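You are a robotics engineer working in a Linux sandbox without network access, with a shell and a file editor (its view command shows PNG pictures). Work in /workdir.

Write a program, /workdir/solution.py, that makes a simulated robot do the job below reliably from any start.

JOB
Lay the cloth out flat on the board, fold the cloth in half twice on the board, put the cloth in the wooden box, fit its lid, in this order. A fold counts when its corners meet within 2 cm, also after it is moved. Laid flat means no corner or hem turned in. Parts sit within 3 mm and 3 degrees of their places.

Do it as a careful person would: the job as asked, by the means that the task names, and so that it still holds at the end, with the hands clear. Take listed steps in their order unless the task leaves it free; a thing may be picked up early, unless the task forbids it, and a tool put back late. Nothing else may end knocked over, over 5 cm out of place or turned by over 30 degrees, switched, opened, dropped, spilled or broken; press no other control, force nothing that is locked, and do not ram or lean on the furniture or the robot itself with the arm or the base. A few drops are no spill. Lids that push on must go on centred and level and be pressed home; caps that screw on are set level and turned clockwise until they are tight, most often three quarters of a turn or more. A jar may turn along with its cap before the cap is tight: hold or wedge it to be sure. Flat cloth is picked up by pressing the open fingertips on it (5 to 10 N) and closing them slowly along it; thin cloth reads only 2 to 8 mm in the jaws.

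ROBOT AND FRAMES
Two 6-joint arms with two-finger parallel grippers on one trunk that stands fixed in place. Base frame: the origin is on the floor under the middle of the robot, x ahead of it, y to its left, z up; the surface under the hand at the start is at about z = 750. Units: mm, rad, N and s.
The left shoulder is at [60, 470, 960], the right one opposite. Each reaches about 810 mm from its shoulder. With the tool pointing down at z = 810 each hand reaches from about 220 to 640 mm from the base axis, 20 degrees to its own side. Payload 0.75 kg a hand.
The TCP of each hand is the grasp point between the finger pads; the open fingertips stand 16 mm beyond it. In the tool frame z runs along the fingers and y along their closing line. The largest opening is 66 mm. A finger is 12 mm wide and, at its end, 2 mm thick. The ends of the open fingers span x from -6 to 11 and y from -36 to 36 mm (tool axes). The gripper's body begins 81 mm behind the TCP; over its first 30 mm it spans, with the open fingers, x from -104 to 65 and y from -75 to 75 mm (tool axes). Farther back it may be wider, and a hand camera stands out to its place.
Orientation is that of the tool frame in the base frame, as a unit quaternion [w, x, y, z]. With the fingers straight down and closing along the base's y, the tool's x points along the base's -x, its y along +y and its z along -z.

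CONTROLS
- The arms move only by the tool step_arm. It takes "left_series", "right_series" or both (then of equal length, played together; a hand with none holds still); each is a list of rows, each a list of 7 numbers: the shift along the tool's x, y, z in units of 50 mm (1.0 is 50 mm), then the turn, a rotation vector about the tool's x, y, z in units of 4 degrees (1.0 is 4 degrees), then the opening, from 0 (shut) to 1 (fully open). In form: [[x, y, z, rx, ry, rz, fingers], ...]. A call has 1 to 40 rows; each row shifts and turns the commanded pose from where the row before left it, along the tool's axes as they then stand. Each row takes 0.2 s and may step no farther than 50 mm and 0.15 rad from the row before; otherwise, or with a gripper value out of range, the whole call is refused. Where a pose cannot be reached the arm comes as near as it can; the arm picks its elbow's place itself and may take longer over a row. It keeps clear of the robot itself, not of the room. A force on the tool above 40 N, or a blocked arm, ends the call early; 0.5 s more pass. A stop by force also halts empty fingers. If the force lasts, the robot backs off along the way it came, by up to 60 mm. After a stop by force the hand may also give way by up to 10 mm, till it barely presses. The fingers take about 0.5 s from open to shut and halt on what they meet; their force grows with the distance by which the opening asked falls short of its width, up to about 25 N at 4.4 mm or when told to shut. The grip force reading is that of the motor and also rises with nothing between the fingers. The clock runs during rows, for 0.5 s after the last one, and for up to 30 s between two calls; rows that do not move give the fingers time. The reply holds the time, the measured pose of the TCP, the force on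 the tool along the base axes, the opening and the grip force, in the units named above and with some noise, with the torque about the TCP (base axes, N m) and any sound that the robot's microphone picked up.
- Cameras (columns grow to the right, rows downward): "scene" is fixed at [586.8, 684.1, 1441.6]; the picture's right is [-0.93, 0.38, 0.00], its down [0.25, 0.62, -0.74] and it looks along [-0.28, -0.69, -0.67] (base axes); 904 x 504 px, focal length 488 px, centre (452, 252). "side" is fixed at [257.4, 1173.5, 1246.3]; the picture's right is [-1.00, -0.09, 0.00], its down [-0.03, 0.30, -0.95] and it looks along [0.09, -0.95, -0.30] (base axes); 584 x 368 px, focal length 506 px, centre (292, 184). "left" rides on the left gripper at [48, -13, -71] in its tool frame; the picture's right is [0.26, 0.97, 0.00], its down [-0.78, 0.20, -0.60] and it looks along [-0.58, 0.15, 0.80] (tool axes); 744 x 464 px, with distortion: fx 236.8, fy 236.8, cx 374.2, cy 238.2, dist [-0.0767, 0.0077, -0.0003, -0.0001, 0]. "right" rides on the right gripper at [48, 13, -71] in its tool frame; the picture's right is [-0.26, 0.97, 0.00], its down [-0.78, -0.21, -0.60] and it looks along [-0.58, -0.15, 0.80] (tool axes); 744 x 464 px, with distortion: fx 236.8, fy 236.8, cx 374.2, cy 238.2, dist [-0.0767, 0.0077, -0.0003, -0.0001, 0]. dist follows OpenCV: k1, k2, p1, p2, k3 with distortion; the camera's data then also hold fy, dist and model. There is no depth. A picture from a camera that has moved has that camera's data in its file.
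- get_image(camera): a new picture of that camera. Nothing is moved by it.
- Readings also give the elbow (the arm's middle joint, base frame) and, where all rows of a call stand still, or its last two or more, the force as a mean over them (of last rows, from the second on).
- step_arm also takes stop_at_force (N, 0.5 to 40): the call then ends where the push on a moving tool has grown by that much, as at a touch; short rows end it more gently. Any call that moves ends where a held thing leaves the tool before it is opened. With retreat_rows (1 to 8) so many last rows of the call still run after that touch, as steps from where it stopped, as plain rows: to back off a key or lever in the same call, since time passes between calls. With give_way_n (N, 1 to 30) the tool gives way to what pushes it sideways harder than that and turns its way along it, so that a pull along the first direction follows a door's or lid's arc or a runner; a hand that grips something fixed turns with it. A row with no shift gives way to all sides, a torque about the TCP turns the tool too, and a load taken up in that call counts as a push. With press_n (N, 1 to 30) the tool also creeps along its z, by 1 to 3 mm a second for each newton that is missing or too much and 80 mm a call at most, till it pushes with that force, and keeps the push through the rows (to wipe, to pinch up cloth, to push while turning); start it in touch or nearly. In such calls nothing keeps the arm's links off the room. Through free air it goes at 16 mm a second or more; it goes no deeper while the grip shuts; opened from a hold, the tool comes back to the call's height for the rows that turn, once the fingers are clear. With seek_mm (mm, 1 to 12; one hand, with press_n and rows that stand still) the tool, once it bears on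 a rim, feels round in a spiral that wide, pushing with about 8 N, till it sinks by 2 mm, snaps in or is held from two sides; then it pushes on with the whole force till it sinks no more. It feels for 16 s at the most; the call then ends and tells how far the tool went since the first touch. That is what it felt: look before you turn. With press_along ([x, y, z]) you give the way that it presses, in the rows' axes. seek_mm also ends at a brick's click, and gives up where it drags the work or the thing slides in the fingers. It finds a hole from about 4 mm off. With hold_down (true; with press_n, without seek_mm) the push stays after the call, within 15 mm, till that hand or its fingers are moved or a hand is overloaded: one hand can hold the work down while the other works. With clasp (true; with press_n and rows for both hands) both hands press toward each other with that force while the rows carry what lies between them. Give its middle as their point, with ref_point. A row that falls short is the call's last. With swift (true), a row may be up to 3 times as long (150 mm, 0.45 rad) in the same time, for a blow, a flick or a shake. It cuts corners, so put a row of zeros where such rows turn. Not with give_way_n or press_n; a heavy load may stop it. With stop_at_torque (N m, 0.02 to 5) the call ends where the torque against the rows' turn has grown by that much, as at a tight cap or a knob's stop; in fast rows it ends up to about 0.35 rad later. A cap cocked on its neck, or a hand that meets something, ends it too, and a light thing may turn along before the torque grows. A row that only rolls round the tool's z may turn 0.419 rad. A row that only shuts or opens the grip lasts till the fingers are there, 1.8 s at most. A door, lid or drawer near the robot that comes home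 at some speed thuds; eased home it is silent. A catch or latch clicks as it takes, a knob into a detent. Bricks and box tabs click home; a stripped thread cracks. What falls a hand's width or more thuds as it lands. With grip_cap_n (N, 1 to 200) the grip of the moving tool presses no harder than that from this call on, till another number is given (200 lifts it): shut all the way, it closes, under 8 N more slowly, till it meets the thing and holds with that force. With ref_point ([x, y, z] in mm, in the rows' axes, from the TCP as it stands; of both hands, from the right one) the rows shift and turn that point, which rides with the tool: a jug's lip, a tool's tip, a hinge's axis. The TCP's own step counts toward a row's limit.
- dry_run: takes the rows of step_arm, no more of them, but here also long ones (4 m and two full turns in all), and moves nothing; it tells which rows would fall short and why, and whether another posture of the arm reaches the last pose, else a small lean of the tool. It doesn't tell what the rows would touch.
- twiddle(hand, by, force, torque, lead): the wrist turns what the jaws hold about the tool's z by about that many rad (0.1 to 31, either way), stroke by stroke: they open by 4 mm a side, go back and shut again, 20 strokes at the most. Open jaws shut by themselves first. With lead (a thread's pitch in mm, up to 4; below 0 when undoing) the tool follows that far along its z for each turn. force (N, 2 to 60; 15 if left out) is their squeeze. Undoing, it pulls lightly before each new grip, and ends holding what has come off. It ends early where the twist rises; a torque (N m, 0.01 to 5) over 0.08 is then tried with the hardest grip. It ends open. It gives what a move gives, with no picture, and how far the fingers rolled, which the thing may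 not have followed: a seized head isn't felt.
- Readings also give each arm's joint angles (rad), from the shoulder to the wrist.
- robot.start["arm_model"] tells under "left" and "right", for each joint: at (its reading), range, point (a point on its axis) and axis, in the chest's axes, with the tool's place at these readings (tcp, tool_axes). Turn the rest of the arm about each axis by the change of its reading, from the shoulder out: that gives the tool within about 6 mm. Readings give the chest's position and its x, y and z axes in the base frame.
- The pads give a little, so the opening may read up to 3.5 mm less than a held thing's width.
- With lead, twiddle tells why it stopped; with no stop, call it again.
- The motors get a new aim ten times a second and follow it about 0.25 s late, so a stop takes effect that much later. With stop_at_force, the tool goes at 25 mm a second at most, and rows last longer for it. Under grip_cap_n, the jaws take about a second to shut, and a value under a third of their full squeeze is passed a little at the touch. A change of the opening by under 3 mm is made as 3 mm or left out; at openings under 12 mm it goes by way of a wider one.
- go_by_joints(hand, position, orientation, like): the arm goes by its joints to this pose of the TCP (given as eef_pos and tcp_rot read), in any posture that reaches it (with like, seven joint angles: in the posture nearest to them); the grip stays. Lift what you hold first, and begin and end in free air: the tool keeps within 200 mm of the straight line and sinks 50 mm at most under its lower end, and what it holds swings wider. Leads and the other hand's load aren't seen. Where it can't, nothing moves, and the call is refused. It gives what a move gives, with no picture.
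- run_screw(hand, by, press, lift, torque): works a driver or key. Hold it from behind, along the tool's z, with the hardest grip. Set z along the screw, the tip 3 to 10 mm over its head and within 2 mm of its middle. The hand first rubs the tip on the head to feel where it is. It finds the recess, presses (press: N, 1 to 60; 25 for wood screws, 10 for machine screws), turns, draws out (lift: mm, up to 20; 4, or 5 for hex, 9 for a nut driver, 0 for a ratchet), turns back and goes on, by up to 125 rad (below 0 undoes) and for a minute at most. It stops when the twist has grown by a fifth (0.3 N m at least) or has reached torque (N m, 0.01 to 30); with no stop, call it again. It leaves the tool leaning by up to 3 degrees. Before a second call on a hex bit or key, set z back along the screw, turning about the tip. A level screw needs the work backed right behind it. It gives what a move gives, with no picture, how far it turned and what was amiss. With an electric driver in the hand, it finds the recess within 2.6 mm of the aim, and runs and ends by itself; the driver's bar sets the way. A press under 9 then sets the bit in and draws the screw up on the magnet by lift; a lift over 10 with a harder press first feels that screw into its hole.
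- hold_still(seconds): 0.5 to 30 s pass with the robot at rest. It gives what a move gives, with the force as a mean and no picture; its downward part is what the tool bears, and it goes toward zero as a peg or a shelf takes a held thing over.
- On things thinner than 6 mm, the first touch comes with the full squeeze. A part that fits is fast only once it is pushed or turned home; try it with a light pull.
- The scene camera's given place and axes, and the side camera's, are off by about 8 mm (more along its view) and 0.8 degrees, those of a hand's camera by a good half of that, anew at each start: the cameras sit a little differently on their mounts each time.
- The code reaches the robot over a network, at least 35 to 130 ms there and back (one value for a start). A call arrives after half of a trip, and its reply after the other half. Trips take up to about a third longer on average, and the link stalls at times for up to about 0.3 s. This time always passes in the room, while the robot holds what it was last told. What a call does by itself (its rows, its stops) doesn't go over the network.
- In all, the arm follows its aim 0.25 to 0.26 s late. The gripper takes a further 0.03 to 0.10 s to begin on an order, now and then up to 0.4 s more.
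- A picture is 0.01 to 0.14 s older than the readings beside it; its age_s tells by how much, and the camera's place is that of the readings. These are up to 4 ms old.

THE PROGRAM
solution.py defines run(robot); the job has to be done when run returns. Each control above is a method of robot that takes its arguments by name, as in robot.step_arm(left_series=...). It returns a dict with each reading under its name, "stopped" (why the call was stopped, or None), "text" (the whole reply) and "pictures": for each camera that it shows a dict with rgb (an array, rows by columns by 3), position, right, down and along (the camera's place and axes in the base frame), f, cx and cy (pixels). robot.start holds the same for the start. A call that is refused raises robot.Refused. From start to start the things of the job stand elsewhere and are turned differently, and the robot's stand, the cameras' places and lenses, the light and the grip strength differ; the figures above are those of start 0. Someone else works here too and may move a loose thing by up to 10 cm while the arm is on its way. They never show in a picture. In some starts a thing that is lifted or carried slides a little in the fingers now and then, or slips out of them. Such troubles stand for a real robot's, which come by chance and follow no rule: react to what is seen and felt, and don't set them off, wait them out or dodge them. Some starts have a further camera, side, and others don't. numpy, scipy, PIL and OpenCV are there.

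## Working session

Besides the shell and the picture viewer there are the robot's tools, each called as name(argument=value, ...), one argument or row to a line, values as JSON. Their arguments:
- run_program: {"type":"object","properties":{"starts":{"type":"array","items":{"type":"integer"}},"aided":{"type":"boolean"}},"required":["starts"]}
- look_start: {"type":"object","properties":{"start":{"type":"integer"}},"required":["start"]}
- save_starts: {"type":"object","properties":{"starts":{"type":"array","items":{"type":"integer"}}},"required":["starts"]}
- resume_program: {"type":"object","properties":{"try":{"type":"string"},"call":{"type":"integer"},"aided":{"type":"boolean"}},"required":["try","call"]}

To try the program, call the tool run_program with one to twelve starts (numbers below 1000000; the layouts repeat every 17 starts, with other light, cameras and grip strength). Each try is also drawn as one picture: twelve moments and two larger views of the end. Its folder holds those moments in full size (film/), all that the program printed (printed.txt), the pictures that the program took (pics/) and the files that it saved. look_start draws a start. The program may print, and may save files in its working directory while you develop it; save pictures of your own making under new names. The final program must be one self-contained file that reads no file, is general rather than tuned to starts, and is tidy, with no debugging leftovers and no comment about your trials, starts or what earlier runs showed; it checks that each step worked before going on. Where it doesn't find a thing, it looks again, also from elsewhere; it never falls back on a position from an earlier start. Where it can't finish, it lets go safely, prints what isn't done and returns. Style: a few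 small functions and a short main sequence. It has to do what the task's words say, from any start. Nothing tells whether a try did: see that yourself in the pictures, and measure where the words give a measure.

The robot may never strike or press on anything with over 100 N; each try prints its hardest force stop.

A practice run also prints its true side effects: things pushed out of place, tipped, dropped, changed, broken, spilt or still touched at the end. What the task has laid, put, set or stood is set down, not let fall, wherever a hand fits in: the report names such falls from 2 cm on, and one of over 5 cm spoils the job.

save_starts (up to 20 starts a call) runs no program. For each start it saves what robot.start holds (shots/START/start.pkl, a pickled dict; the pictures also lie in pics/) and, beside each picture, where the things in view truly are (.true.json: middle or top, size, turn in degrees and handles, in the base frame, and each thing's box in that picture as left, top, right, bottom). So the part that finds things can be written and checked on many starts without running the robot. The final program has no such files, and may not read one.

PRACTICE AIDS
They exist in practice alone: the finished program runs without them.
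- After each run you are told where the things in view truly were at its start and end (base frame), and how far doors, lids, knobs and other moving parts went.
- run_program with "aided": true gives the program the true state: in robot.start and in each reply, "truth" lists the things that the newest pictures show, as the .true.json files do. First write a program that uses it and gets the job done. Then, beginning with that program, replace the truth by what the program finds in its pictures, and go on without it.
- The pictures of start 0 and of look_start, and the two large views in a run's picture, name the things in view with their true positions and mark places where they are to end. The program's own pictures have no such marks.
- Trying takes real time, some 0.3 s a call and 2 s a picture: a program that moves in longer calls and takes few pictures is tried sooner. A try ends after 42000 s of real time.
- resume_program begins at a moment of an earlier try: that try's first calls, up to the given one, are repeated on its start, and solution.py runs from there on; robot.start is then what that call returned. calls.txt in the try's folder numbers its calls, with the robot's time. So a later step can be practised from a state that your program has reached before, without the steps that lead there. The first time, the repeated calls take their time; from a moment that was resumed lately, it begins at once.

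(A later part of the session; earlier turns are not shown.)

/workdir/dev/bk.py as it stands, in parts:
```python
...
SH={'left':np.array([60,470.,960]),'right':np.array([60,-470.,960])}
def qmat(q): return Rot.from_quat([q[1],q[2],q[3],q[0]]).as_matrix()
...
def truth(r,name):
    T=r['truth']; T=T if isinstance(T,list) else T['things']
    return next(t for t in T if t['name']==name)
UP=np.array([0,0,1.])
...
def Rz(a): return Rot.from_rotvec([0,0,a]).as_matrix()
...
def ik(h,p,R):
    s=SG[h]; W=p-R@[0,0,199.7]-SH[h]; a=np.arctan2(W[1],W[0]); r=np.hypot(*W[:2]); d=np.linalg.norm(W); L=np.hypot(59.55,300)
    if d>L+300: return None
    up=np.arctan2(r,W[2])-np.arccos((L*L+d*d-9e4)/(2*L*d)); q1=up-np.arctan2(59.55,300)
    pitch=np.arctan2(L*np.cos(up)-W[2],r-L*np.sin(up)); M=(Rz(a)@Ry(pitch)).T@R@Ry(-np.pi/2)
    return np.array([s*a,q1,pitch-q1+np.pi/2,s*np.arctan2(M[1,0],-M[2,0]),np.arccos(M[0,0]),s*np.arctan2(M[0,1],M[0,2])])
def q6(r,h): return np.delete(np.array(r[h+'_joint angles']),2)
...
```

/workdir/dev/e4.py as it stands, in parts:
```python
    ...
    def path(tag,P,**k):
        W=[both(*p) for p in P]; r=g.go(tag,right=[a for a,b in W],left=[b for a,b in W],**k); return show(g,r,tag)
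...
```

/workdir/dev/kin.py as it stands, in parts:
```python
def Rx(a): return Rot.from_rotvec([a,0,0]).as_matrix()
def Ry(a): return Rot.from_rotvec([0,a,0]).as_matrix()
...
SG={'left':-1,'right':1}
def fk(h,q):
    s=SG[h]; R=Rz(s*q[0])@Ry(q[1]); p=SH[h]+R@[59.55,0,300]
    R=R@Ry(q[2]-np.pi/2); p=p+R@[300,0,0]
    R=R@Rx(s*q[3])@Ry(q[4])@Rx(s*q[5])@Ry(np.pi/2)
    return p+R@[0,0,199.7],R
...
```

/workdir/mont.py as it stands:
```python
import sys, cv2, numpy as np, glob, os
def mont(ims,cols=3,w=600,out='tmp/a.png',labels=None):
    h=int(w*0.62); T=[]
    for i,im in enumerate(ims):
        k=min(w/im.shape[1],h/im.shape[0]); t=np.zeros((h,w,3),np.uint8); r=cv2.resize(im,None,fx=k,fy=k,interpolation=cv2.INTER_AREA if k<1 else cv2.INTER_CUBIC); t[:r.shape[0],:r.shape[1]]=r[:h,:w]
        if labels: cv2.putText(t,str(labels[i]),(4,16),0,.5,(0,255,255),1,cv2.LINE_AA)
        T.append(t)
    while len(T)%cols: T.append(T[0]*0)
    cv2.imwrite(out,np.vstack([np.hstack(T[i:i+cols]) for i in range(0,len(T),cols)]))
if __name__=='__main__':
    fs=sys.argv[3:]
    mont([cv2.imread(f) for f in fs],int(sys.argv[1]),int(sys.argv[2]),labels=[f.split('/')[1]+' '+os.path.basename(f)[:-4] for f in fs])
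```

View /workdir/tmp/a.png

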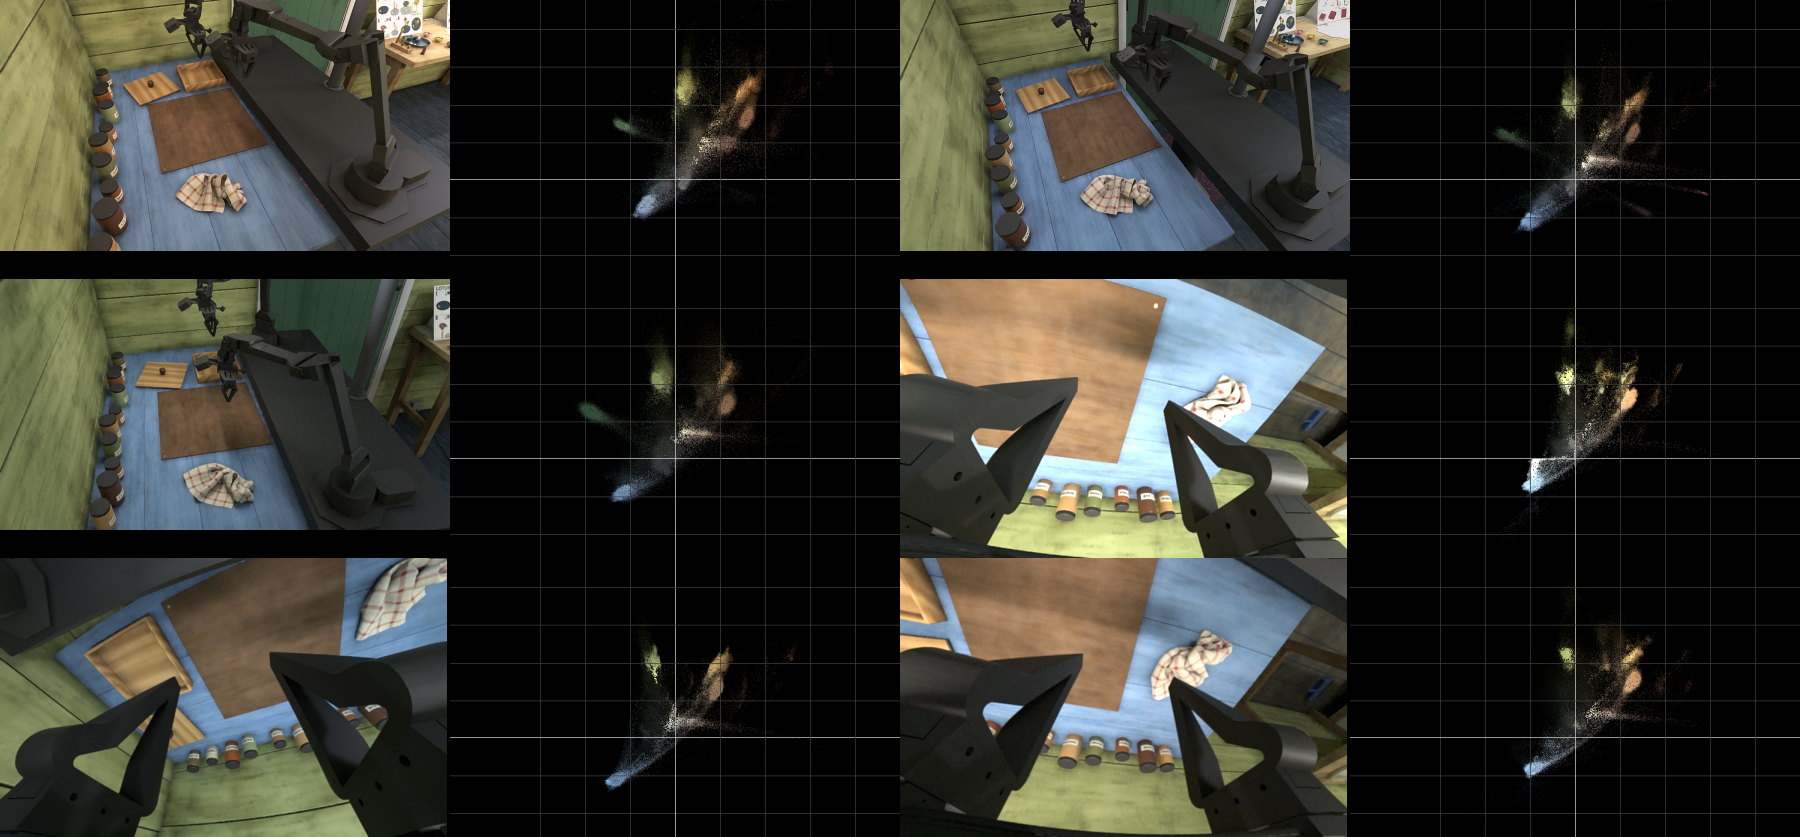

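```bash
cd /workdir; cat > dev/vis.py <<'E'
from scipy.optimize import least_squares
class View:
    def __init__(s,pic):
        s.rgb=pic['rgb']; s.p=np.array(pic['position'],float)
        s.R=Rot.from_matrix(np.array([pic['right'],pic['down'],pic['along']]).T).as_matrix()
        s.K=np.array([[pic['f'],0,pic['cx']-.5],[0,pic.get('fy',pic['f']),pic['cy']-.5],[0,0,1]]); s.D=np.array(pic.get('dist',np.zeros(5)),float)
        s.im=cv2.GaussianBlur(s.rgb.astype(np.float32),(0,0),.7)+4
    def px(s,P):
        d=(np.asarray(P,float)-s.p)@s.R; z=np.maximum(d[...,2],1e-3); x,y=d[...,0]/z,d[...,1]/z
        k1,k2,p1,p2,_=s.D; r2=np.minimum(x*x+y*y,9); k=1+k1*r2+k2*r2*r2
        return np.stack([x*k+2*p1*x*y+p2*(r2+2*x*x),y*k+p1*(r2+2*y*y)+2*p2*x*y],-1)*[s.K[0,0],s.K[1,1]]+s.K[:2,2]
    def rays(s,uv):
        n=cv2.undistortPointsIter(np.asarray(uv,float).reshape(-1,1,2),s.K,s.D,None,None,(3,40,1e-8))[:,0]
        return np.c_[n,np.ones(len(n))]@s.R.T
    def at(s,uv,z):
        d=s.rays(uv); return s.p+d*((z-s.p[2])/d[:,2])[:,None]
    def sample(s,uv,im=None):
        uv=np.clip(uv,-9,3000).astype(np.float32); return cv2.remap(s.im if im is None else im,uv[...,0],uv[...,1],cv2.INTER_LINEAR,borderValue=(1,1,1))
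def outline(eye,c,yaw,size,h,n=30):
    P=[];N=[]
    for k in range(4):
        R=Rz(yaw+k*np.pi/2); m=c+R[:,0]*size/2
        P.append(m+np.linspace(-.47,.47,n)[:,None]*size*R[:,1]-UP*h*((eye-m)@R[:,0]>0)); N+=[R[:,1]]*n
    return np.vstack(P),np.array(N)
def edges(v,P,T,reach):
    u=v.px(P); t=v.px(P+T)-u; n=np.c_[-t[:,1],t[:,0]]/(np.linalg.norm(t,axis=1)[:,None]+1e-9)
    s=np.arange(-reach-3,reach+3.1,.5); c=v.sample(u[:,None]+s[None,:,None]*n[:,None]); w=np.log(c[...,0]/c[...,2]); d=c[...,0]-c[...,2]
    good=(w[:,:-12]>.3)&(w[:,12:]<-.17); sc=(d[:,4:-8]-d[:,8:-4])*good; i=sc.argmax(1); okk=sc.max(1)>3
    win=np.take_along_axis(d,i[:,None]+np.arange(13),1); fr=np.clip((win-win[:,-1:])/(win[:,:1]-win[:,-1:]+1e-6),0,1)
    off=s[i]+(fr.sum(1)-.5)*.5
    return okk,u+off[:,None]*n,n
def locate(v,c,yaw,reaches=(40,12,4)):
    p0,R0=v.p.copy(),v.R.copy(); x=np.zeros(6)
    for reach in reaches:
        P,T=outline(v.p,c,yaw,410,6); k,u,n=edges(v,P,T,reach)
        def res(x):
            v.p=p0+x[:3]; v.R=Rot.from_rotvec(x[3:],degrees=True).as_matrix()@R0
            return np.r_[((v.px(P[k])-u[k])*n[k]).sum(1),x[:3]/100,x[3:]/30]
        o=least_squares(res,x,loss='soft_l1' if reach>20 else 'cauchy',f_scale=reach/8); x=o.x; r=res(x)
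    return x,k.reshape(4,-1).sum(1),np.median(abs(r)),np.sqrt(np.diag(np.linalg.inv(o.jac.T@o.jac)))
E
cat dev/bk.py dev/vis.py > dev/bkv.py; cat > tmp/cal.py <<'E'
import sys; sys.path.insert(0,'/workdir')
from dev.bkv import *
np.set_printoptions(precision=1)
out=[]
for s in (0,5,10,14):
    D=pickle.load(open(f'runs/007_start{s}/cal.pkl','rb')); b=truth(D['start'],'board'); c=np.array(b['top']); yaw=np.radians(b['yaw'])
    for d in D['data']:
        h=d['h']; v=View(d['pic']); p0,R0=v.p.copy(),v.R.copy(); x,k,e,sd=locate(v,c,yaw)
        q=q6(d['r'],h); qc=ik(h,*d['cmd'][:2]); p=np.array(d['r'][h+'_eef_pos']); pt=v.p+v.R@R0.T@(p-p0)
        out.append(dict(s=s,h=h,q=q,qc=qc,p0=p0,R0=R0,p=v.p,R=v.R,k=k,e=e,sd=sd,tcp=p,Rt=qmat(d['r'][h+'_tcp_rot']),w=d['r'][h+'_width']))
        if s==0 and len(out)%2: print(h[0],k,'%.2f'%e,'tcp err',pt-p,'rot',x[3:],'sd',sd[:3],'q-qc',np.degrees(q-qc))
pickle.dump(out,open('tmp/calfit.pkl','wb'))
E
python3 tmp/cal.py
```

```text
l [22 16 29 11] 0.07 tcp err [ -4.9 -13.1  -9.4] rot [-3.  -0.7  1.8] sd [1.8 1.  2.4] q-qc [ 0.  -1.2  1.1 -0.  -0.4  0.4]
l [23 30 23  0] 0.04 tcp err [-0.7 -8.2 -8.4] rot [-3.  -0.  -0.1] sd [2.5 2.4 0.9] q-qc [ 0.1  0.  -0.4  0.6  0.3 -0.5]
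l [ 2 30 11  0] 0.03 tcp err [-1.2 -9.6 -0.8] rot [-2.1 -0.9  2.1] sd [ 9.  21.6 24.4] q-qc [-0.1 -0.2  0.5  0.2  0.4 -0.4]
l [14 25 22  8] 0.05 tcp err [ -5.1 -11.7  -9.8] rot [-3.  -1.3  1.3] sd [2.3 1.4 1.4] q-qc [-0.3  1.  -0.2  0.3 -0.1 -0.3]
l [18 24 27  0] 0.04 tcp err [ -1.4 -11.7  -6.9] rot [-2.7 -1.2  1.6] sd [3.  2.3 2. ] q-qc [-0.1  0.9 -0.2 -0.2 -0.5  0. ]
l [21 28 16  0] 0.04 tcp err [ -0.5 -10.4  -3.5] rot [-3.  -0.8  1.9] sd [2.3 1.8 1.2] q-qc [-0.3  0.9  0.   0.8  0.1 -0.6]
l [ 3 30 16  0] 0.03 tcp err [-2.7 -8.  -6.6] rot [-2.9 -1.5  1. ] sd [ 4.4 12.2 10.2] q-qc [ 0.  -0.8  1.3  0.4 -0.2 -0.1]
l [16 15 27  0] 0.03 tcp err [ -3.1  -8.9 -11.2] rot [-2.8 -1.   0.8] sd [3.  4.7 2.1] q-qc [ 0.1  0.9  0.2  0.2 -0.8 -0.1]
l [12 29 22 23] 0.05 tcp err [ -3.8 -13.   -9.9] rot [-3.2 -0.7  1.1] sd [1.6 1.1 1.5] q-qc [-0.1  0.6 -0.1  0.4 -0.1 -0. ]
l [23 22 17 11] 0.05 tcp err [ -1.3 -11.2  -3.8] rot [-3.1 -0.5  1.8] sd [0.9 1.1 0.8] q-qc [-0.   1.2 -0.3  0.   0.2  0.5]
l [19 27  1  9] 0.05 tcp err [-4.4 -8.5 -5.5] rot [-3.4 -0.1  1.1] sd [1.7 1.6 0.4] q-qc [ 0.1 -0.4  0.5  0.6 -0.2  0.2]
l [20 11  0  0] 0.07 tcp err [ 0.7 -9.3  5.3] rot [-1.9  0.6 -0.2] sd [53.6 74.5 69.6] q-qc [-0.3 -1.2  2.   0.5 -0.5  0.7]
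l [10 16  0 11] 0.10 tcp err [118.8  66.9 -31. ] rot [-2.6 20.1  1.5] sd [4.1 6.4 2.4] q-qc [ 0.3  1.1 -0.3  0.2 -0.   0.4]
l [14 28  8  1] 0.05 tcp err [ 1.  -8.4 -1.7] rot [-2.8 -0.1  1.5] sd [0.9 1.9 0.9] q-qc [-0.1 -0.2 -0.1  0.2  0.5 -0.2]
l [20 13  6  0] 0.07 tcp err [ 0.2 -7.5 -1.4] rot [-3.  -0.1  1.5] sd [3.  4.9 1.5] q-qc [-0.1 -0.1 -0.3  0.2  0.5 -0.1]
r [ 0 17 30 14] 0.04 tcp err [ 1.7 10.1 -5. ] rot [ 0.3 -1.3  1.5] sd [3.1 3.  1.2] q-qc [-0.3 -0.4  1.  -0.4 -0.3 -0. ]
r [ 7 30  7  0] 0.03 tcp err [ 2.9  4.8 -2.6] rot [-0.9 -2.   1.4] sd [4.2 5.5 5.3] q-qc [ 0.1 -0.5  0.7  0.3 -0.  -0.3]
r [24 20 10  0] 0.05 tcp err [ 7.4  3.7 -5.4] rot [-0.4 -1.8  1.6] sd [3.8 2.4 1.8] q-qc [-0.2  1.  -0.2  0.   0.1 -0.6]
r [24 24 18 24] 0.04 tcp err [ 8.6  8.2 -6.1] rot [-0.3 -1.8  1.2] sd [4.1 0.9 2.4] q-qc [ 0.2  0.6 -0.4 -0.1 -0.2  0.3]
r [10 23 26  2] 0.04 tcp err [ 5.4  5.2 -5.2] rot [ 0.4 -1.7  1.2] sd [1.4 1.2 0.4] q-qc [-0.   1.8 -1.  -0.5  0.6 -0.4]
r [20 30  9 12] 0.03 tcp err [ 5.7  7.9 -8.6] rot [-0.3 -1.6  1.3] sd [2.6 1.4 1.2] q-qc [-0.2 -0.6  1.1  0.4 -0.3  0.3]
r [ 5 30 27  7] 0.04 tcp err [ 1.  11.1 -2.5] rot [-0.7 -1.5  1.6] sd [2.4 1.  0.5] q-qc [ 0.2  0.9 -0.2 -0.1  0.   0.2]
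r [30 25 30 10] 0.04 tcp err [ 0.9 12.4 -7.8] rot [-0.2 -1.2  1.2] sd [2.1 0.8 0.9] q-qc [-0.3 -0.8  1.5  0.5 -0.7 -0.3]
r [ 0 14 27  5] 0.06 tcp err [-2.3 10.3 -1.5] rot [ 0.2 -1.2  2. ] sd [6.8 5.1 3.1] q-qc [-0.1  1.2 -0.4 -0.1  0.7  0.5]
r [ 8 30 12 14] 0.04 tcp err [ 1.8  9.7 -6.8] rot [-0.1 -1.5  1.1] sd [1.1 1.3 1.2] q-qc [-0.1 -0.6  1.   0.4 -0.3  0.2]
r [12 28  4  0] 0.05 tcp err [-34.8  -9.8 -27.6] rot [  4.4 -16.6   4.1] sd [11.2  3.   4.6] q-qc [-0.3  0.6 -1.   0.3  0.8  0.2]
r [10 18 29 11] 0.05 tcp err [ 1.9 11.5 -5.1] rot [-0.  -1.4  1.7] sd [1.6 0.8 0.3] q-qc [-0.2 -0.4  0.6 -0.3 -0.2  0.1]
r [13 25 20  7] 0.05 tcp err [ 6.3  6.8 -4.2] rot [ 0.2 -1.7  1.5] sd [1.9 2.  0.5] q-qc [ 0.   1.3 -0.9  0.2  0.5  0.1]
r [22 17 18 10] 0.04 tcp err [ 7.8  4.4 -5.6] rot [ 0.4 -1.6  1.5] sd [0.9 1.5 0.4] q-qc [-0.  -0.3  0.4 -0.4  0.  -0.1]
r [22 13 12 10] 0.06 tcp err [ 7.9  4.1 -5.5] rot [ 0.5 -1.6  1.5] sd [0.9 1.5 0.4] q-qc [-0.  -0.3  0.4 -0.3  0.  -0.1]
```

```bash
cd /workdir; cat > tmp/cal2.py <<'E'
import sys; sys.path.insert(0,'/workdir')
from dev.bkv import *
np.set_printoptions(precision=2)
out=pickle.load(open('tmp/calfit.pkl','rb'))
def lever(h,q):
    s=SG[h]; R=Rz(s*q[0])@Ry(q[1]); ax=R[:,1]; e=SH[h]+R@[59.55,0,300]; R=R@Ry(q[2]-np.pi/2); w=e+R@[300,0,0]; a4=s*R[:,0]
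    R=R@Rx(s*q[3]); a5=R[:,1]; R=R@Ry(q[4]); m=w+R@[110,0,0]
    T=lambda o,a,ms:sum(k*np.cross(p-o,-UP)@a for k,p in ms)/1000
    H=[(1,m)]; F=H+[(.6,(e+w)/2)]; U=F+[(.8,(e+SH[h])/2)]
    return np.array([0,T(SH[h],ax,U),T(e,ax,F),T(w,a4,H),T(w,a5,H),0])
for s in (0,5,10,14):
  for h in SH:
    A=[o for o in out if o['s']==s and o['h']==h and o['sd'][:3].max()<5 and np.linalg.norm(o['p']-o['p0'])<40 and np.sort(o['k'])[1]>4]
    for o in A: o['L']=lever(h,o['q']); o['F']=fk(h,o['q'])
    for mode in (0,1,2,3):
        def res(x,full=False):
            r=[]
            for o in A:
                dq=x[:6].copy()
                if mode>=1: dq+=x[12:18]*o['L']
                if mode==2: dq+=x[18:24]*np.degrees(o['q']-o['qc'])
                if mode==3: dq+=x[18:24]*np.tanh(np.degrees(o['q']-o['qc'])/.1)
                p,R=fk(h,o['q']+np.radians(dq)); p1,R1=o['F']
                pc=p+R@(R1.T@(o['p0']-p1)+x[6:9]); Rc=R@Rot.from_rotvec(x[9:12],degrees=True).as_matrix()@R1.T@o['R0']
                r.append(np.r_[pc-o['p']+x[24:27],Rot.from_matrix(Rc@o['R'].T).as_rotvec(degrees=True)*5])
            if full: return np.array(r)
            return np.r_[np.ravel(r),x[:6]/4,x[6:9]/8,x[9:12],x[12:24]/10,x[24:27]/2]
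        o=least_squares(res,np.zeros(27),loss='soft_l1'); x=o.x; r=res(x,True)
        print(s,h[0],len(A),mode,'rms',r[:,:3].std(0),r[:,3:].std(0)/5,*(['off',x[:6],'cam',x[6:12]] if mode==0 else ['grav',x[13:17]] if mode==1 else ['lash',x[18:24]]))
E
python3 tmp/cal2.py
```

```text
0 l 24 0 rms [1.34 1.75 0.85] [0.05 0.05 0.06] off [-0.32 -0.51 -0.09  1.16 -1.68  0.86] cam [-1.24 -2.65  4.76  0.21 -0.67  0.05]
0 l 24 1 rms [1.38 1.67 0.83] [0.05 0.06 0.06] grav [-0.29  0.65 -1.11 -1.06]
0 l 24 2 rms [1.36 1.63 0.81] [0.05 0.06 0.07] lash [-0.18  0.03  0.05  0.08  0.08  0.11]
0 l 24 3 rms [1.38 1.59 0.75] [0.05 0.06 0.07] lash [-0.04  0.04  0.07  0.03  0.05  0.04]
0 r 24 0 rms [1.3  1.74 0.91] [0.06 0.07 0.03] off [ 0.6  -0.47  0.49 -1.17 -0.88 -0.59] cam [-6.45 -4.14  5.59 -0.01 -0.42 -0.04]
0 r 24 1 rms [1.28 1.75 0.69] [0.08 0.07 0.02] grav [-0.11  4.62  2.64 -5.48]
0 r 24 2 rms [1.25 1.53 0.61] [0.07 0.09 0.06] lash [-0.26  0.04  0.19  0.09  0.41 -0.06]
0 r 24 3 rms [1.28 1.62 0.62] [0.08 0.07 0.04] lash [-0.04 -0.01  0.04  0.03  0.1   0.01]
5 l 21 0 rms [1.38 2.62 1.06] [0.22 0.2  0.19] off [-1.16 -0.41  0.32  3.81 -2.65  6.24] cam [-8.68 -1.84  3.39  0.26 -0.3  -0.18]
5 l 21 1 rms [1.43 2.55 1.01] [0.21 0.2  0.2 ] grav [-0.1  -1.64  2.43  3.26]
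5 l 21 2 rms [1.28 2.4  1.01] [0.19 0.14 0.19] lash [-0.07  0.04  0.08  0.66  0.18  0.21]
5 l 21 3 rms [1.31 2.4  0.96] [0.19 0.18 0.2 ] lash [-0.02  0.03  0.06  0.2   0.05  0.06]
5 r 22 0 rms [1.15 1.76 1.2 ] [0.11 0.16 0.15] off [ 1.14  0.35 -0.02 -3.38  1.6   1.87] cam [-3.49  1.94  0.08 -0.43 -0.04  0.05]
5 r 22 1 rms [1.11 1.76 1.12] [0.1  0.17 0.14] grav [-0.42  3.23  7.06  0.48]
5 r 22 2 rms [1.   1.68 1.17] [0.1  0.14 0.14] lash [-0.    0.02  0.13  0.3   0.32  0.16]
5 r 22 3 rms [1.13 1.53 1.12] [0.1  0.14 0.13] lash [0.02 0.08 0.14 0.08 0.19 0.05]
10 l 20 0 rms [2.04 1.21 2.06] [0.26 0.39 0.06] off [-1.05 -0.11 -0.03  3.5   2.63 -2.81] cam [ 3.6  -1.55 -1.96  0.36  0.5   0.17]
10 l 20 1 rms [1.98 1.18 1.96] [0.25 0.38 0.07] grav [ 0.38  3.19 -1.82 -2.84]
10 l 20 2 rms [1.77 1.13 2.07] [0.25 0.33 0.07] lash [-0.12 -0.01  0.02  0.18  0.32  0.08]
10 l 20 3 rms [1.96 1.18 1.91] [0.26 0.38 0.07] lash [0.   0.04 0.05 0.04 0.02 0.01]
10 r 25 0 rms [1.88 1.19 0.91] [0.11 0.08 0.11] off [-0.24 -0.09 -0.48  1.61 -0.12  1.48] cam [ 8.65 -2.77 -6.09  0.71  0.17  0.19]
10 r 25 1 rms [1.88 1.14 0.86] [0.11 0.07 0.11] grav [-0.36  3.02  0.74 -1.94]
10 r 25 2 rms [1.79 1.06 0.87] [0.11 0.08 0.11] lash [-0.2  -0.02  0.1   0.12  0.19  0.13]
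10 r 25 3 rms [1.81 1.06 0.85] [0.11 0.08 0.1 ] lash [-0.02  0.    0.08  0.02  0.07  0.07]
14 l 24 0 rms [1.88 1.4  1.15] [0.06 0.08 0.06] off [-0.13  0.52 -0.94  0.11  2.15 -4.47] cam [-2.12  1.14 -4.18 -0.15 -0.09  0.22]
14 l 24 1 rms [1.86 1.36 1.04] [0.08 0.09 0.06] grav [-0.59  0.51  0.56  0.13]
14 l 24 2 rms [1.31 1.36 0.8 ] [0.11 0.1  0.06] lash [ 0.03  0.02 -0.03  0.   -0.   -0.01]
14 l 24 3 rms [1.86 1.32 0.93] [0.09 0.1  0.05] lash [-0.01  0.06  0.03  0.    0.02 -0.03]
14 r 19 0 rms [1.74 0.98 0.87] [0.07 0.07 0.05] off [-1.07  0.12 -0.62  3.57  1.7  -2.55] cam [ 0.04  2.65 -0.1  -0.06 -0.44 -0.19]
14 r 19 1 rms [1.68 0.91 0.7 ] [0.09 0.09 0.04] grav [-0.25  3.01 -1.33 -1.88]
14 r 19 2 rms [1.5  0.89 0.7 ] [0.07 0.1  0.05] lash [ 0.18 -0.03 -0.01  0.14  0.15  0.09]
14 r 19 3 rms [1.61 0.84 0.64] [0.09 0.09 0.05] lash [0.04 0.05 0.09 0.03 0.09 0.02]
```

```bash
cd /workdir; cat > tmp/cal3.py <<'E'
import sys; sys.path.insert(0,'/workdir')
from dev.bkv import *
np.set_printoptions(precision=2)
out=pickle.load(open('tmp/calfit.pkl','rb'))
def fk2(h,q,L):
    s=SG[h]; R=Rz(s*q[0])@Ry(q[1]); p=SH[h]+R@[59.55+L[0],L[1],300+L[2]]
    R=R@Ry(q[2]-np.pi/2); p=p+R@[300+L[3],0,L[4]]
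    R=R@Rx(s*q[3])@Ry(q[4]); p=p+R@[0,L[5],L[6]]; R=R@Rx(s*q[5])@Ry(np.pi/2)
    return p+R@[0,0,199.7],R
for s in (0,5,10,14):
  for h in SH:
    A=[o for o in out if o['s']==s and o['h']==h and o['sd'][:3].max()<3 and np.linalg.norm(o['p']-o['p0'])<40 and np.sort(o['k'])[1]>4 and o['w']>60]
    for o in A: o['F']=fk(h,o['q'])
    print('  cam in tool sd',np.std([o['Rt'].T@(o['p0']-o['tcp']) for o in A],0),np.mean([o['Rt'].T@(o['p0']-o['tcp']) for o in A],0),'fk-tcp',np.std([o['F'][0]-o['tcp'] for o in A],0))
    for mode in (0,1,2):
        def res(x,full=False):
            r=[]
            for o in A:
                p,R=fk2(h,o['q']+np.radians(x[:6]),x[12:19]*(mode==1)); p1,R1=o['F']
                if mode==2: p=fk(h,o['q']+np.radians(x[12:18]))[0]
                pc=p+R@(R1.T@(o['p0']-p1)+x[6:9]); Rc=R@Rot.from_rotvec(x[9:12],degrees=True).as_matrix()@R1.T@o['R0']
                r.append(np.r_[pc-o['p']+x[24:27],Rot.from_matrix(Rc@o['R'].T).as_rotvec(degrees=True)*5])
            if full: return np.array(r)
            return np.r_[np.ravel(r),x[:6]/4,x[6:9]/8,x[9:12],x[12:24]/20,x[24:27]/20]
        o=least_squares(res,np.zeros(27),loss='soft_l1'); x=o.x; r=res(x,True)
        print(s,h[0],len(A),mode,'rms',r[:,:3].std(0),r[:,3:].std(0)/5,'base',x[24:],'cam',x[6:9],x[12:19] if mode else x[:6])
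E
python3 tmp/cal3.py
```

```text
  cam in tool sd [0.38 0.19 0.17] [ 48.07 -11.92 -71.54] fk-tcp [0.33 0.3  0.36]
0 l 16 0 rms [1.27 1.52 0.82] [0.04 0.05 0.08] base [ -7.45  -1.99 -12.92] cam [-1.47 -2.55  3.12] [-0.48 -0.41 -0.42  1.17 -1.44  0.71]
0 l 16 1 rms [0.43 0.18 0.22] [0.03 0.06 0.06] base [ -1.9  -11.95  -7.51] cam [-0.29 -2.17  1.54] [-0.95 -0.07 -7.07 -6.62  0.09  0.19  0.31]
0 l 16 2 rms [1.04 1.05 1.11] [0.04 0.05 0.06] base [ -5.92  -4.51 -17.11] cam [-1.33 -2.63  1.17] [-0.69 -0.45 -0.89  1.7  -0.11 -0.    0.  ]
  cam in tool sd [0.33 0.3  0.23] [ 48.97  12.95 -71.54] fk-tcp [0.28 0.33 0.35]
0 r 15 0 rms [0.94 1.37 0.98] [0.03 0.06 0.04] base [-3.07  2.16 -4.06] cam [-6.75 -5.02  4.8 ] [ 0.56 -0.44  0.3  -1.21 -0.78 -0.69]
0 r 15 1 rms [0.24 0.28 0.15] [0.03 0.05 0.02] base [ 5.04  8.43 -3.59] cam [-5.76 -2.93 -2.26] [-1.15 -0.6  -6.51 -6.18 -0.29  0.34 -0.07]
0 r 15 2 rms [0.6  0.87 1.24] [0.03 0.05 0.02] base [-0.05  4.42 -7.48] cam [-6.43 -4.13 -1.23] [ 0.21  0.49 -0.86 -0.32  1.38  0.    0.  ]
  cam in tool sd [0.39 0.27 0.45] [ 48.29 -12.07 -71.52] fk-tcp [0.21 0.22 0.45]
5 l 12 0 rms [1.16 2.73 1.34] [0.2  0.23 0.19] base [-10.64  -1.9   -8.47] cam [-8.89 -1.96 -0.2 ] [-1.31 -0.41  0.33  3.86 -2.69  6.06]
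5 l 12 1 rms [0.96 2.22 0.43] [0.19 0.22 0.19] base [ 1.83 -5.85 -8.88] cam [-8.67 -1.98 -2.75] [ -2.32 -11.23  -5.1   -8.15  -0.02   1.75   1.48]
5 l 12 2 rms [1.12 2.6  1.05] [0.19 0.22 0.19] base [ -6.69   7.09 -11.14] cam [-9.97 -2.51 -2.24] [-0.11  0.05 -0.59  2.9  -2.94  0.    0.  ]
  cam in tool sd [0.2  0.18 0.45] [ 49.02  12.84 -71.34] fk-tcp [0.24 0.36 0.35]
5 r 14 0 rms [1.62 1.81 1.27] [0.13 0.16 0.17] base [ 8.93  1.11 -4.15] cam [-3.71  1.68 -0.21] [ 1.4  -0.24  0.56 -3.41  1.64  2.11]
5 r 14 1 rms [0.48 0.42 1.03] [0.13 0.17 0.17] base [13.97 11.7  -1.03] cam [-2.27  0.97 -4.21] [-1.09 -2.77 -7.5  -6.23 -0.69  0.62 -0.52]
5 r 14 2 rms [1.1  1.62 1.63] [0.13 0.16 0.17] base [ 9.13  5.5  -5.18] cam [-3.45  1.19 -2.45] [ 1.5   0.16  0.11 -4.49  3.05  0.   -0.  ]
  cam in tool sd [0.29 0.27 0.25] [ 48.03 -11.98 -71.52] fk-tcp [0.36 0.24 0.26]
10 l 15 0 rms [2.1  1.07 2.32] [0.29 0.45 0.08] base [ 7.5   0.89 -9.19] cam [ 3.23 -1.53 -2.35] [-1.02 -0.29 -0.27  3.51  3.07 -2.77]
10 l 15 1 rms [0.77 0.54 2.27] [0.28 0.46 0.06] base [11.85 -8.45 -3.4 ] cam [ 3.73 -1.54 -6.45] [ 1.11  3.41 -7.31 -6.01 -0.82 -0.04 -1.47]
10 l 15 2 rms [1.42 0.88 2.42] [0.28 0.46 0.06] base [ 7.69 -2.69 -8.93] cam [ 3.04 -1.77 -4.72] [-1.27  0.38 -1.02  3.55  4.71  0.   -0.  ]
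  cam in tool sd [0.28 0.23 0.51] [ 49.22  12.91 -71.26] fk-tcp [0.3  0.31 0.42]
10 r 17 0 rms [1.99 1.35 1.05] [0.12 0.09 0.12] base [-0.28 -0.92 -5.67] cam [ 9.03 -3.18 -4.76] [-0.18 -0.1  -0.52  1.58 -0.08  1.56]
10 r 17 1 rms [0.38 0.48 0.56] [0.11 0.06 0.11] base [ 4.94  7.82 -5.98] cam [ 9.28 -3.22 -8.76] [-1.58 -1.44 -5.96 -6.24  1.78 -1.11  0.05]
10 r 17 2 rms [1.06 0.92 1.57] [0.1  0.08 0.11] base [ -0.24   2.74 -12.04] cam [ 8.72 -3.58 -9.08] [-0.12  0.05 -1.29  0.73  1.76  0.   -0.  ]
  cam in tool sd [0.26 0.16 0.23] [ 48.02 -11.95 -71.55] fk-tcp [0.31 0.2  0.36]
14 l 15 0 rms [0.96 1.37 1.09] [0.05 0.07 0.06] base [ 5.86 -1.62 -5.34] cam [-1.64  1.67 -5.84] [-0.04  0.17 -0.52  0.12  2.09 -4.47]
14 l 15 1 rms [0.48 0.44 0.22] [0.05 0.07 0.05] base [ 11.72 -11.08  -2.97] cam [-1.29  0.85 -8.21] [-0.43  1.04 -6.95 -6.18 -0.5   0.25  0.68]
14 l 15 2 rms [0.79 1.26 1.11] [0.05 0.07 0.05] base [  6.88  -1.65 -11.08] cam [-1.39  1.68 -7.11] [-0.04  0.07 -1.27  0.4   3.07  0.    0.  ]
  cam in tool sd [0.33 0.23 0.25] [ 49.29  12.97 -71.53] fk-tcp [0.2  0.24 0.29]
14 r 14 0 rms [1.69 0.86 0.6 ] [0.07 0.05 0.05] base [ 4.31 -2.22 -3.13] cam [0.14 3.29 0.41] [-1.    0.03 -0.59  3.57  1.73 -2.48]
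14 r 14 1 rms [0.25 0.24 0.12] [0.07 0.05 0.04] base [11.12  6.62 -8.77] cam [ 0.31  3.59 -7.32] [-0.79 -2.22 -5.55 -6.29  2.02 -0.82 -1.09]
14 r 14 2 rms [1.17 0.74 0.81] [0.06 0.06 0.04] base [ 5.85 -1.24 -7.49] cam [-0.48  3.31 -3.56] [-0.92  0.32 -1.18  3.45  3.1  -0.   -0.  ]
```

```bash
cd /workdir; sed -i 's/outline(v.p,c,yaw,410,6)/outline(v.p,c,yaw,420,6)/' dev/vis.py; cat dev/bk.py dev/vis.py > dev/bkv.py; python3 tmp/cal.py >/dev/null; sed -i 's/for mode in (0,1,2)/for mode in (0,1)/; /cam in tool/d' tmp/cal3.py; python3 tmp/cal3.py; python3 -c "
import pickle,cv2,numpy as np
from dev.bkv import *
from mont import mont
ims=[]
for s in (0,10):
  D=pickle.load(open(f'runs/007_start{s}/cal.pkl','rb'))['data']
  for i in (25,29,55,59):
    d=D[i]; h=d['h']; v=View(d['pic']); p=np.array(d['r'][h+'_eef_pos']); R=qmat(d['r'][h+'_tcp_rot']); w=d['r'][h+'_width']
    im=cv2.resize(v.rgb[120:270,250:490,::-1],None,fx=3,fy=3,interpolation=cv2.INTER_CUBIC)
    for x in (-6,0,6,11):
      for y in (-1,1):
        u=(v.px(p+R@[x,y*w/2,16])-[250,120]+.5)*3; cv2.circle(im,tuple(u.astype(int)),4,(0,0,255) if x==0 else (0,255,0),-1)
    ims.append(im)
mont(ims,4,420)"
```

```text
0 l 15 0 rms [0.39 0.23 0.29] [0.03 0.06 0.06] base [-9.15  0.19 -2.54] cam [ 1.16 -2.54  4.3 ] [-0.54 -0.13 -0.42  1.17 -1.72  0.6 ]
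0 l 15 1 rms [0.4  0.24 0.23] [0.03 0.05 0.06] base [-9.64 -0.2  -3.18] cam [ 1.15 -2.53  4.25] [ 0.48  0.29  0.05 -0.38  0.49  0.66  0.24]
0 r 15 0 rms [0.24 0.34 0.18] [0.03 0.04 0.03] base [-1.78 -0.35  0.82] cam [-4.56 -2.37 -0.18] [ 0.55  0.11  0.03 -1.2  -1.04 -0.67]
0 r 15 1 rms [0.21 0.27 0.16] [0.03 0.05 0.02] base [-2.89 -0.99  0.97] cam [-4.69 -2.64  0.43] [ 0.29 -0.58  0.61  0.87 -0.2   0.4  -0.16]
5 l 13 0 rms [1.5  2.46 0.54] [0.2  0.27 0.2 ] base [-11.34   3.06   0.26] cam [-7.98 -2.24  0.82] [-1.21 -0.06  0.12  3.83 -2.85  6.14]
5 l 13 1 rms [1.27 2.28 0.45] [0.2  0.26 0.19] base [-7.57  7.88 -4.87] cam [-7.75 -2.22 -0.04] [ -0.61 -10.66   2.24  -0.69   0.22   1.52   1.54]
5 r 13 0 rms [0.48 0.49 1.08] [0.14 0.18 0.18] base [6.45 1.81 2.11] cam [-1.35  1.5  -1.48] [ 1.15  0.11  0.22 -3.42  1.59  1.89]
5 r 13 1 rms [0.47 0.43 1.1 ] [0.13 0.18 0.18] base [5.77 2.42 2.73] cam [-1.2   1.51 -1.44] [ 0.02 -2.41  0.19  0.68 -0.28  0.59 -0.77]
10 l 15 0 rms [0.86 0.63 2.33] [0.29 0.45 0.06] base [ 5.83  3.78 -0.46] cam [ 5.26 -1.97 -3.72] [-1.06  0.3  -0.59  3.52  2.76 -2.84]
10 l 15 1 rms [0.79 0.53 2.32] [0.28 0.46 0.06] base [3.9  3.54 1.53] cam [ 5.01 -1.87 -3.67] [ 2.49  3.43 -0.19  1.1  -0.79 -0.07 -1.45]
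10 r 17 0 rms [0.39 0.65 0.63] [0.12 0.06 0.11] base [-1.39 -2.69  1.23] cam [10.58 -3.05 -5.72] [-0.3  -0.11 -0.22  1.59 -0.39  1.45]
10 r 17 1 rms [0.36 0.49 0.58] [0.11 0.06 0.11] base [-3.34 -2.58 -0.9 ] cam [10.66 -2.97 -5.83] [-0.2  -1.57  1.29  0.91  1.82 -1.13  0.05]
14 l 14 0 rms [0.48 0.4  0.3 ] [0.06 0.06 0.04] base [5.07 1.37 1.11] cam [-0.12  0.77 -5.69] [-0.04  0.06 -0.3   0.11  1.98 -4.47]
14 l 14 1 rms [0.33 0.41 0.25] [0.06 0.06 0.04] base [4.18 3.87 0.41] cam [-0.11  0.9  -4.78] [ 0.71 -1.27  1.2   0.75  0.06  0.23  0.99]
14 r 12 0 rms [0.16 0.27 0.33] [0.06 0.04 0.04] base [ 4.4  -2.81 -0.66] cam [ 1.99  3.62 -4.31] [-1.02 -0.14 -0.25  3.58  1.62 -2.55]
14 r 12 1 rms [0.16 0.18 0.13] [0.05 0.04 0.04] base [ 2.34 -3.1  -2.37] cam [ 1.75  3.82 -3.73] [ 0.58 -1.09  1.58  1.08  1.21 -0.78 -0.64]
```

View /workdir/tmp/a.png

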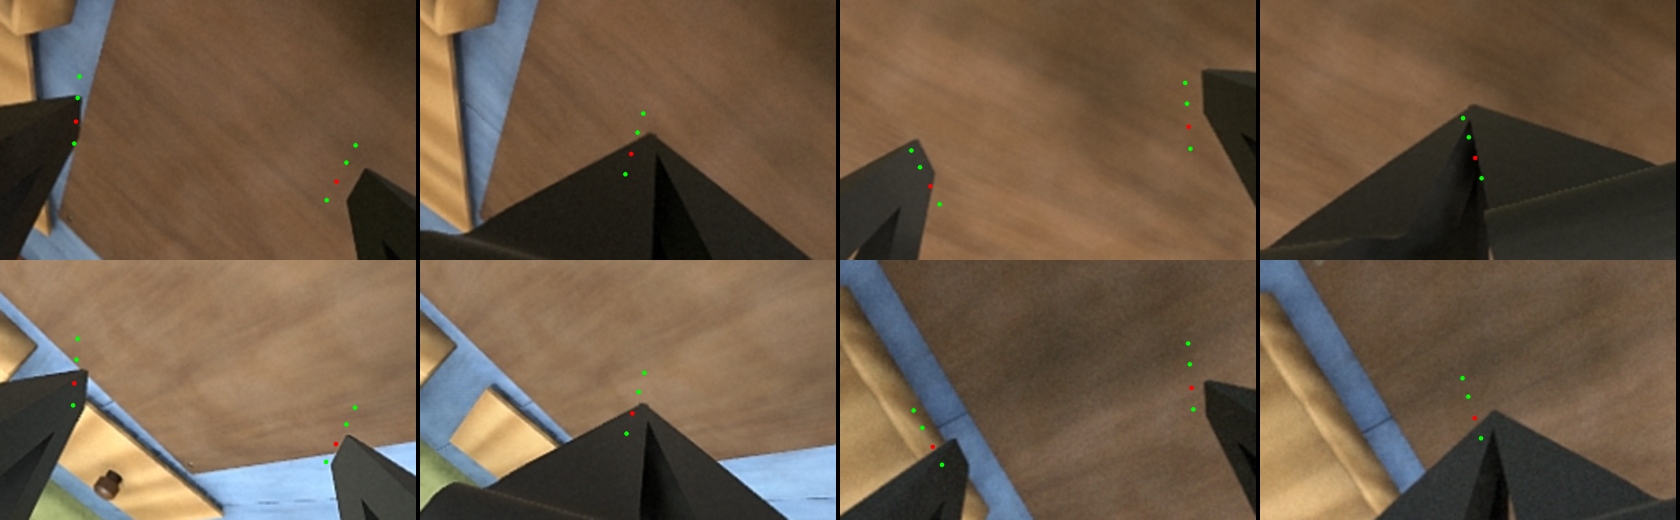

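```bash
cd /workdir
cat > tmp/cal4.py <<'E'
import sys; sys.path.insert(0,'/workdir')
from dev.bkv import *
exec(open('tmp/cal2.py').read().split('for s in (0,5')[0])
def tips(v,p,R,w):
    out=[]
    for y in (-1,1):
        u=v.px(p+R@[6,y*w/2,16]).astype(int); c=v.im[u[1]-40:u[1]+40,u[0]-40:u[0]+40]
        m=(abs(np.log(c[...,0]/c[...,2]))<.28)&(c.max(2)<100); m=cv2.morphologyEx(m.astype(np.uint8),cv2.MORPH_OPEN,np.ones((3,3)))
        n,L,st,_=cv2.connectedComponentsWithStats(m)
        if n<2: return np.full((2,2),np.nan)
        yy,xx=np.nonzero(L==1+st[1:,4].argmax()); k=yy<=yy.min()+1; out.append([xx[k].mean()+u[0]-40,yy.min()+u[1]-40])
    return np.array(out)
for s in (0,5,10,14):
  D=pickle.load(open(f'runs/007_start{s}/cal.pkl','rb'))['data']
  for h in SH:
    A=[o for o in out if o['s']==s and o['h']==h and o['sd'][:3].max()<4 and np.linalg.norm(o['p']-o['p0'])<40 and np.sort(o['k'])[1]>4 and o['w']>60]
    for o in A: o['L']=lever(h,o['q']); o['F']=fk(h,o['q'])
    def res(x,full=False):
        r=[]
        for o in A:
            dq=x[:6]+x[12:18]*np.tanh(o['L']/.004)*[0,0,0,1,1,0]
            p,R=fk(h,o['q']+np.radians(dq)); p1,R1=o['F']
            pc=p+R@(R1.T@(o['p0']-p1)+x[6:9]); Rc=R@Rot.from_rotvec(x[9:12],degrees=True).as_matrix()@R1.T@o['R0']
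            r.append(np.r_[pc-o['p']+x[24:27],Rot.from_matrix(Rc@o['R'].T).as_rotvec(degrees=True)*5])
        if full: return np.array(r)
        return np.r_[np.ravel(r),x[:6]/8,x[6:9]/20,x[9:12],x[12:24]/10,x[24:27]/20]
    o=least_squares(res,np.zeros(27),loss='soft_l1'); x=o.x; r=res(x,True)
    print(s,h[0],len(A),'rms',r[:,:3].std(0),r[:,3:].std(0)/5,'lash',x[15:17],'base',x[24:])
    dd=[d for d in D if d['h']==h and d['r'][h+'_width']>60]
    U=np.nanmedian([tips(View(d['pic']),np.array(d['r'][h+'_eef_pos']),qmat(d['r'][h+'_tcp_rot']),66) for d in dd],0)
    d=dd[0]; v=View(d['pic']); p1,R1=np.array(d['r'][h+'_eef_pos']),qmat(d['r'][h+'_tcp_rot'])
    v.p=R1.T@(v.p-p1)+x[6:9]; v.R=Rot.from_rotvec(x[9:12],degrees=True).as_matrix()@R1.T@v.R
    print('     tips in tool',v.at(U,16).ravel())
E
python3 tmp/cal4.py
```

```text
0 l 18 rms [0.35 0.31 0.27] [0.03 0.05 0.07] lash [ 0.02 -0.03] base [-9.28  0.23 -2.03]
     tips in tool [  6.55 -37.26  16.     6.28  35.06  16.  ]
0 r 17 rms [0.33 0.34 0.21] [0.05 0.05 0.03] lash [ 0.04 -0.01] base [-1.88  0.35  1.26]
     tips in tool [  7.22 -34.94  16.     4.63  37.17  16.  ]
5 l 18 rms [1.35 2.65 0.67] [0.2  0.26 0.21] lash [ 0.07 -0.02] base [-11.44   3.57   1.55]
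     tips in tool [  5.93 -41.23  16.     7.    35.67  16.  ]
5 r 15 rms [0.52 0.47 1.05] [0.1  0.18 0.17] lash [0.09 0.07] base [6.2  2.06 3.48]
     tips in tool [  7.14 -34.6   16.     6.4   35.27  16.  ]
10 l 18 rms [0.84 0.68 2.15] [0.26 0.41 0.06] lash [-0.03 -0.04] base [ 6.4   4.16 -1.1 ]
     tips in tool [  5.33 -37.78  16.     4.92  34.8   16.  ]
10 r 19 rms [0.41 0.63 0.7 ] [0.11 0.05 0.11] lash [ 0.04 -0.04] base [-1.4  -2.62  0.93]
     tips in tool [  8.3  -33.37  16.     8.32  35.54  16.  ]
14 l 20 rms [0.72 0.52 0.29] [0.06 0.07 0.05] lash [0.01 0.05] base [4.12 1.59 0.79]
     tips in tool [  5.96 -38.56  16.     6.41  34.34  16.  ]
14 r 17 rms [0.46 0.38 0.34] [0.07 0.06 0.05] lash [ 0.01 -0.03] base [ 4.58 -3.41 -0.54]
     tips in tool [  6.16 -35.12  16.     5.76  35.85  16.  ]
```

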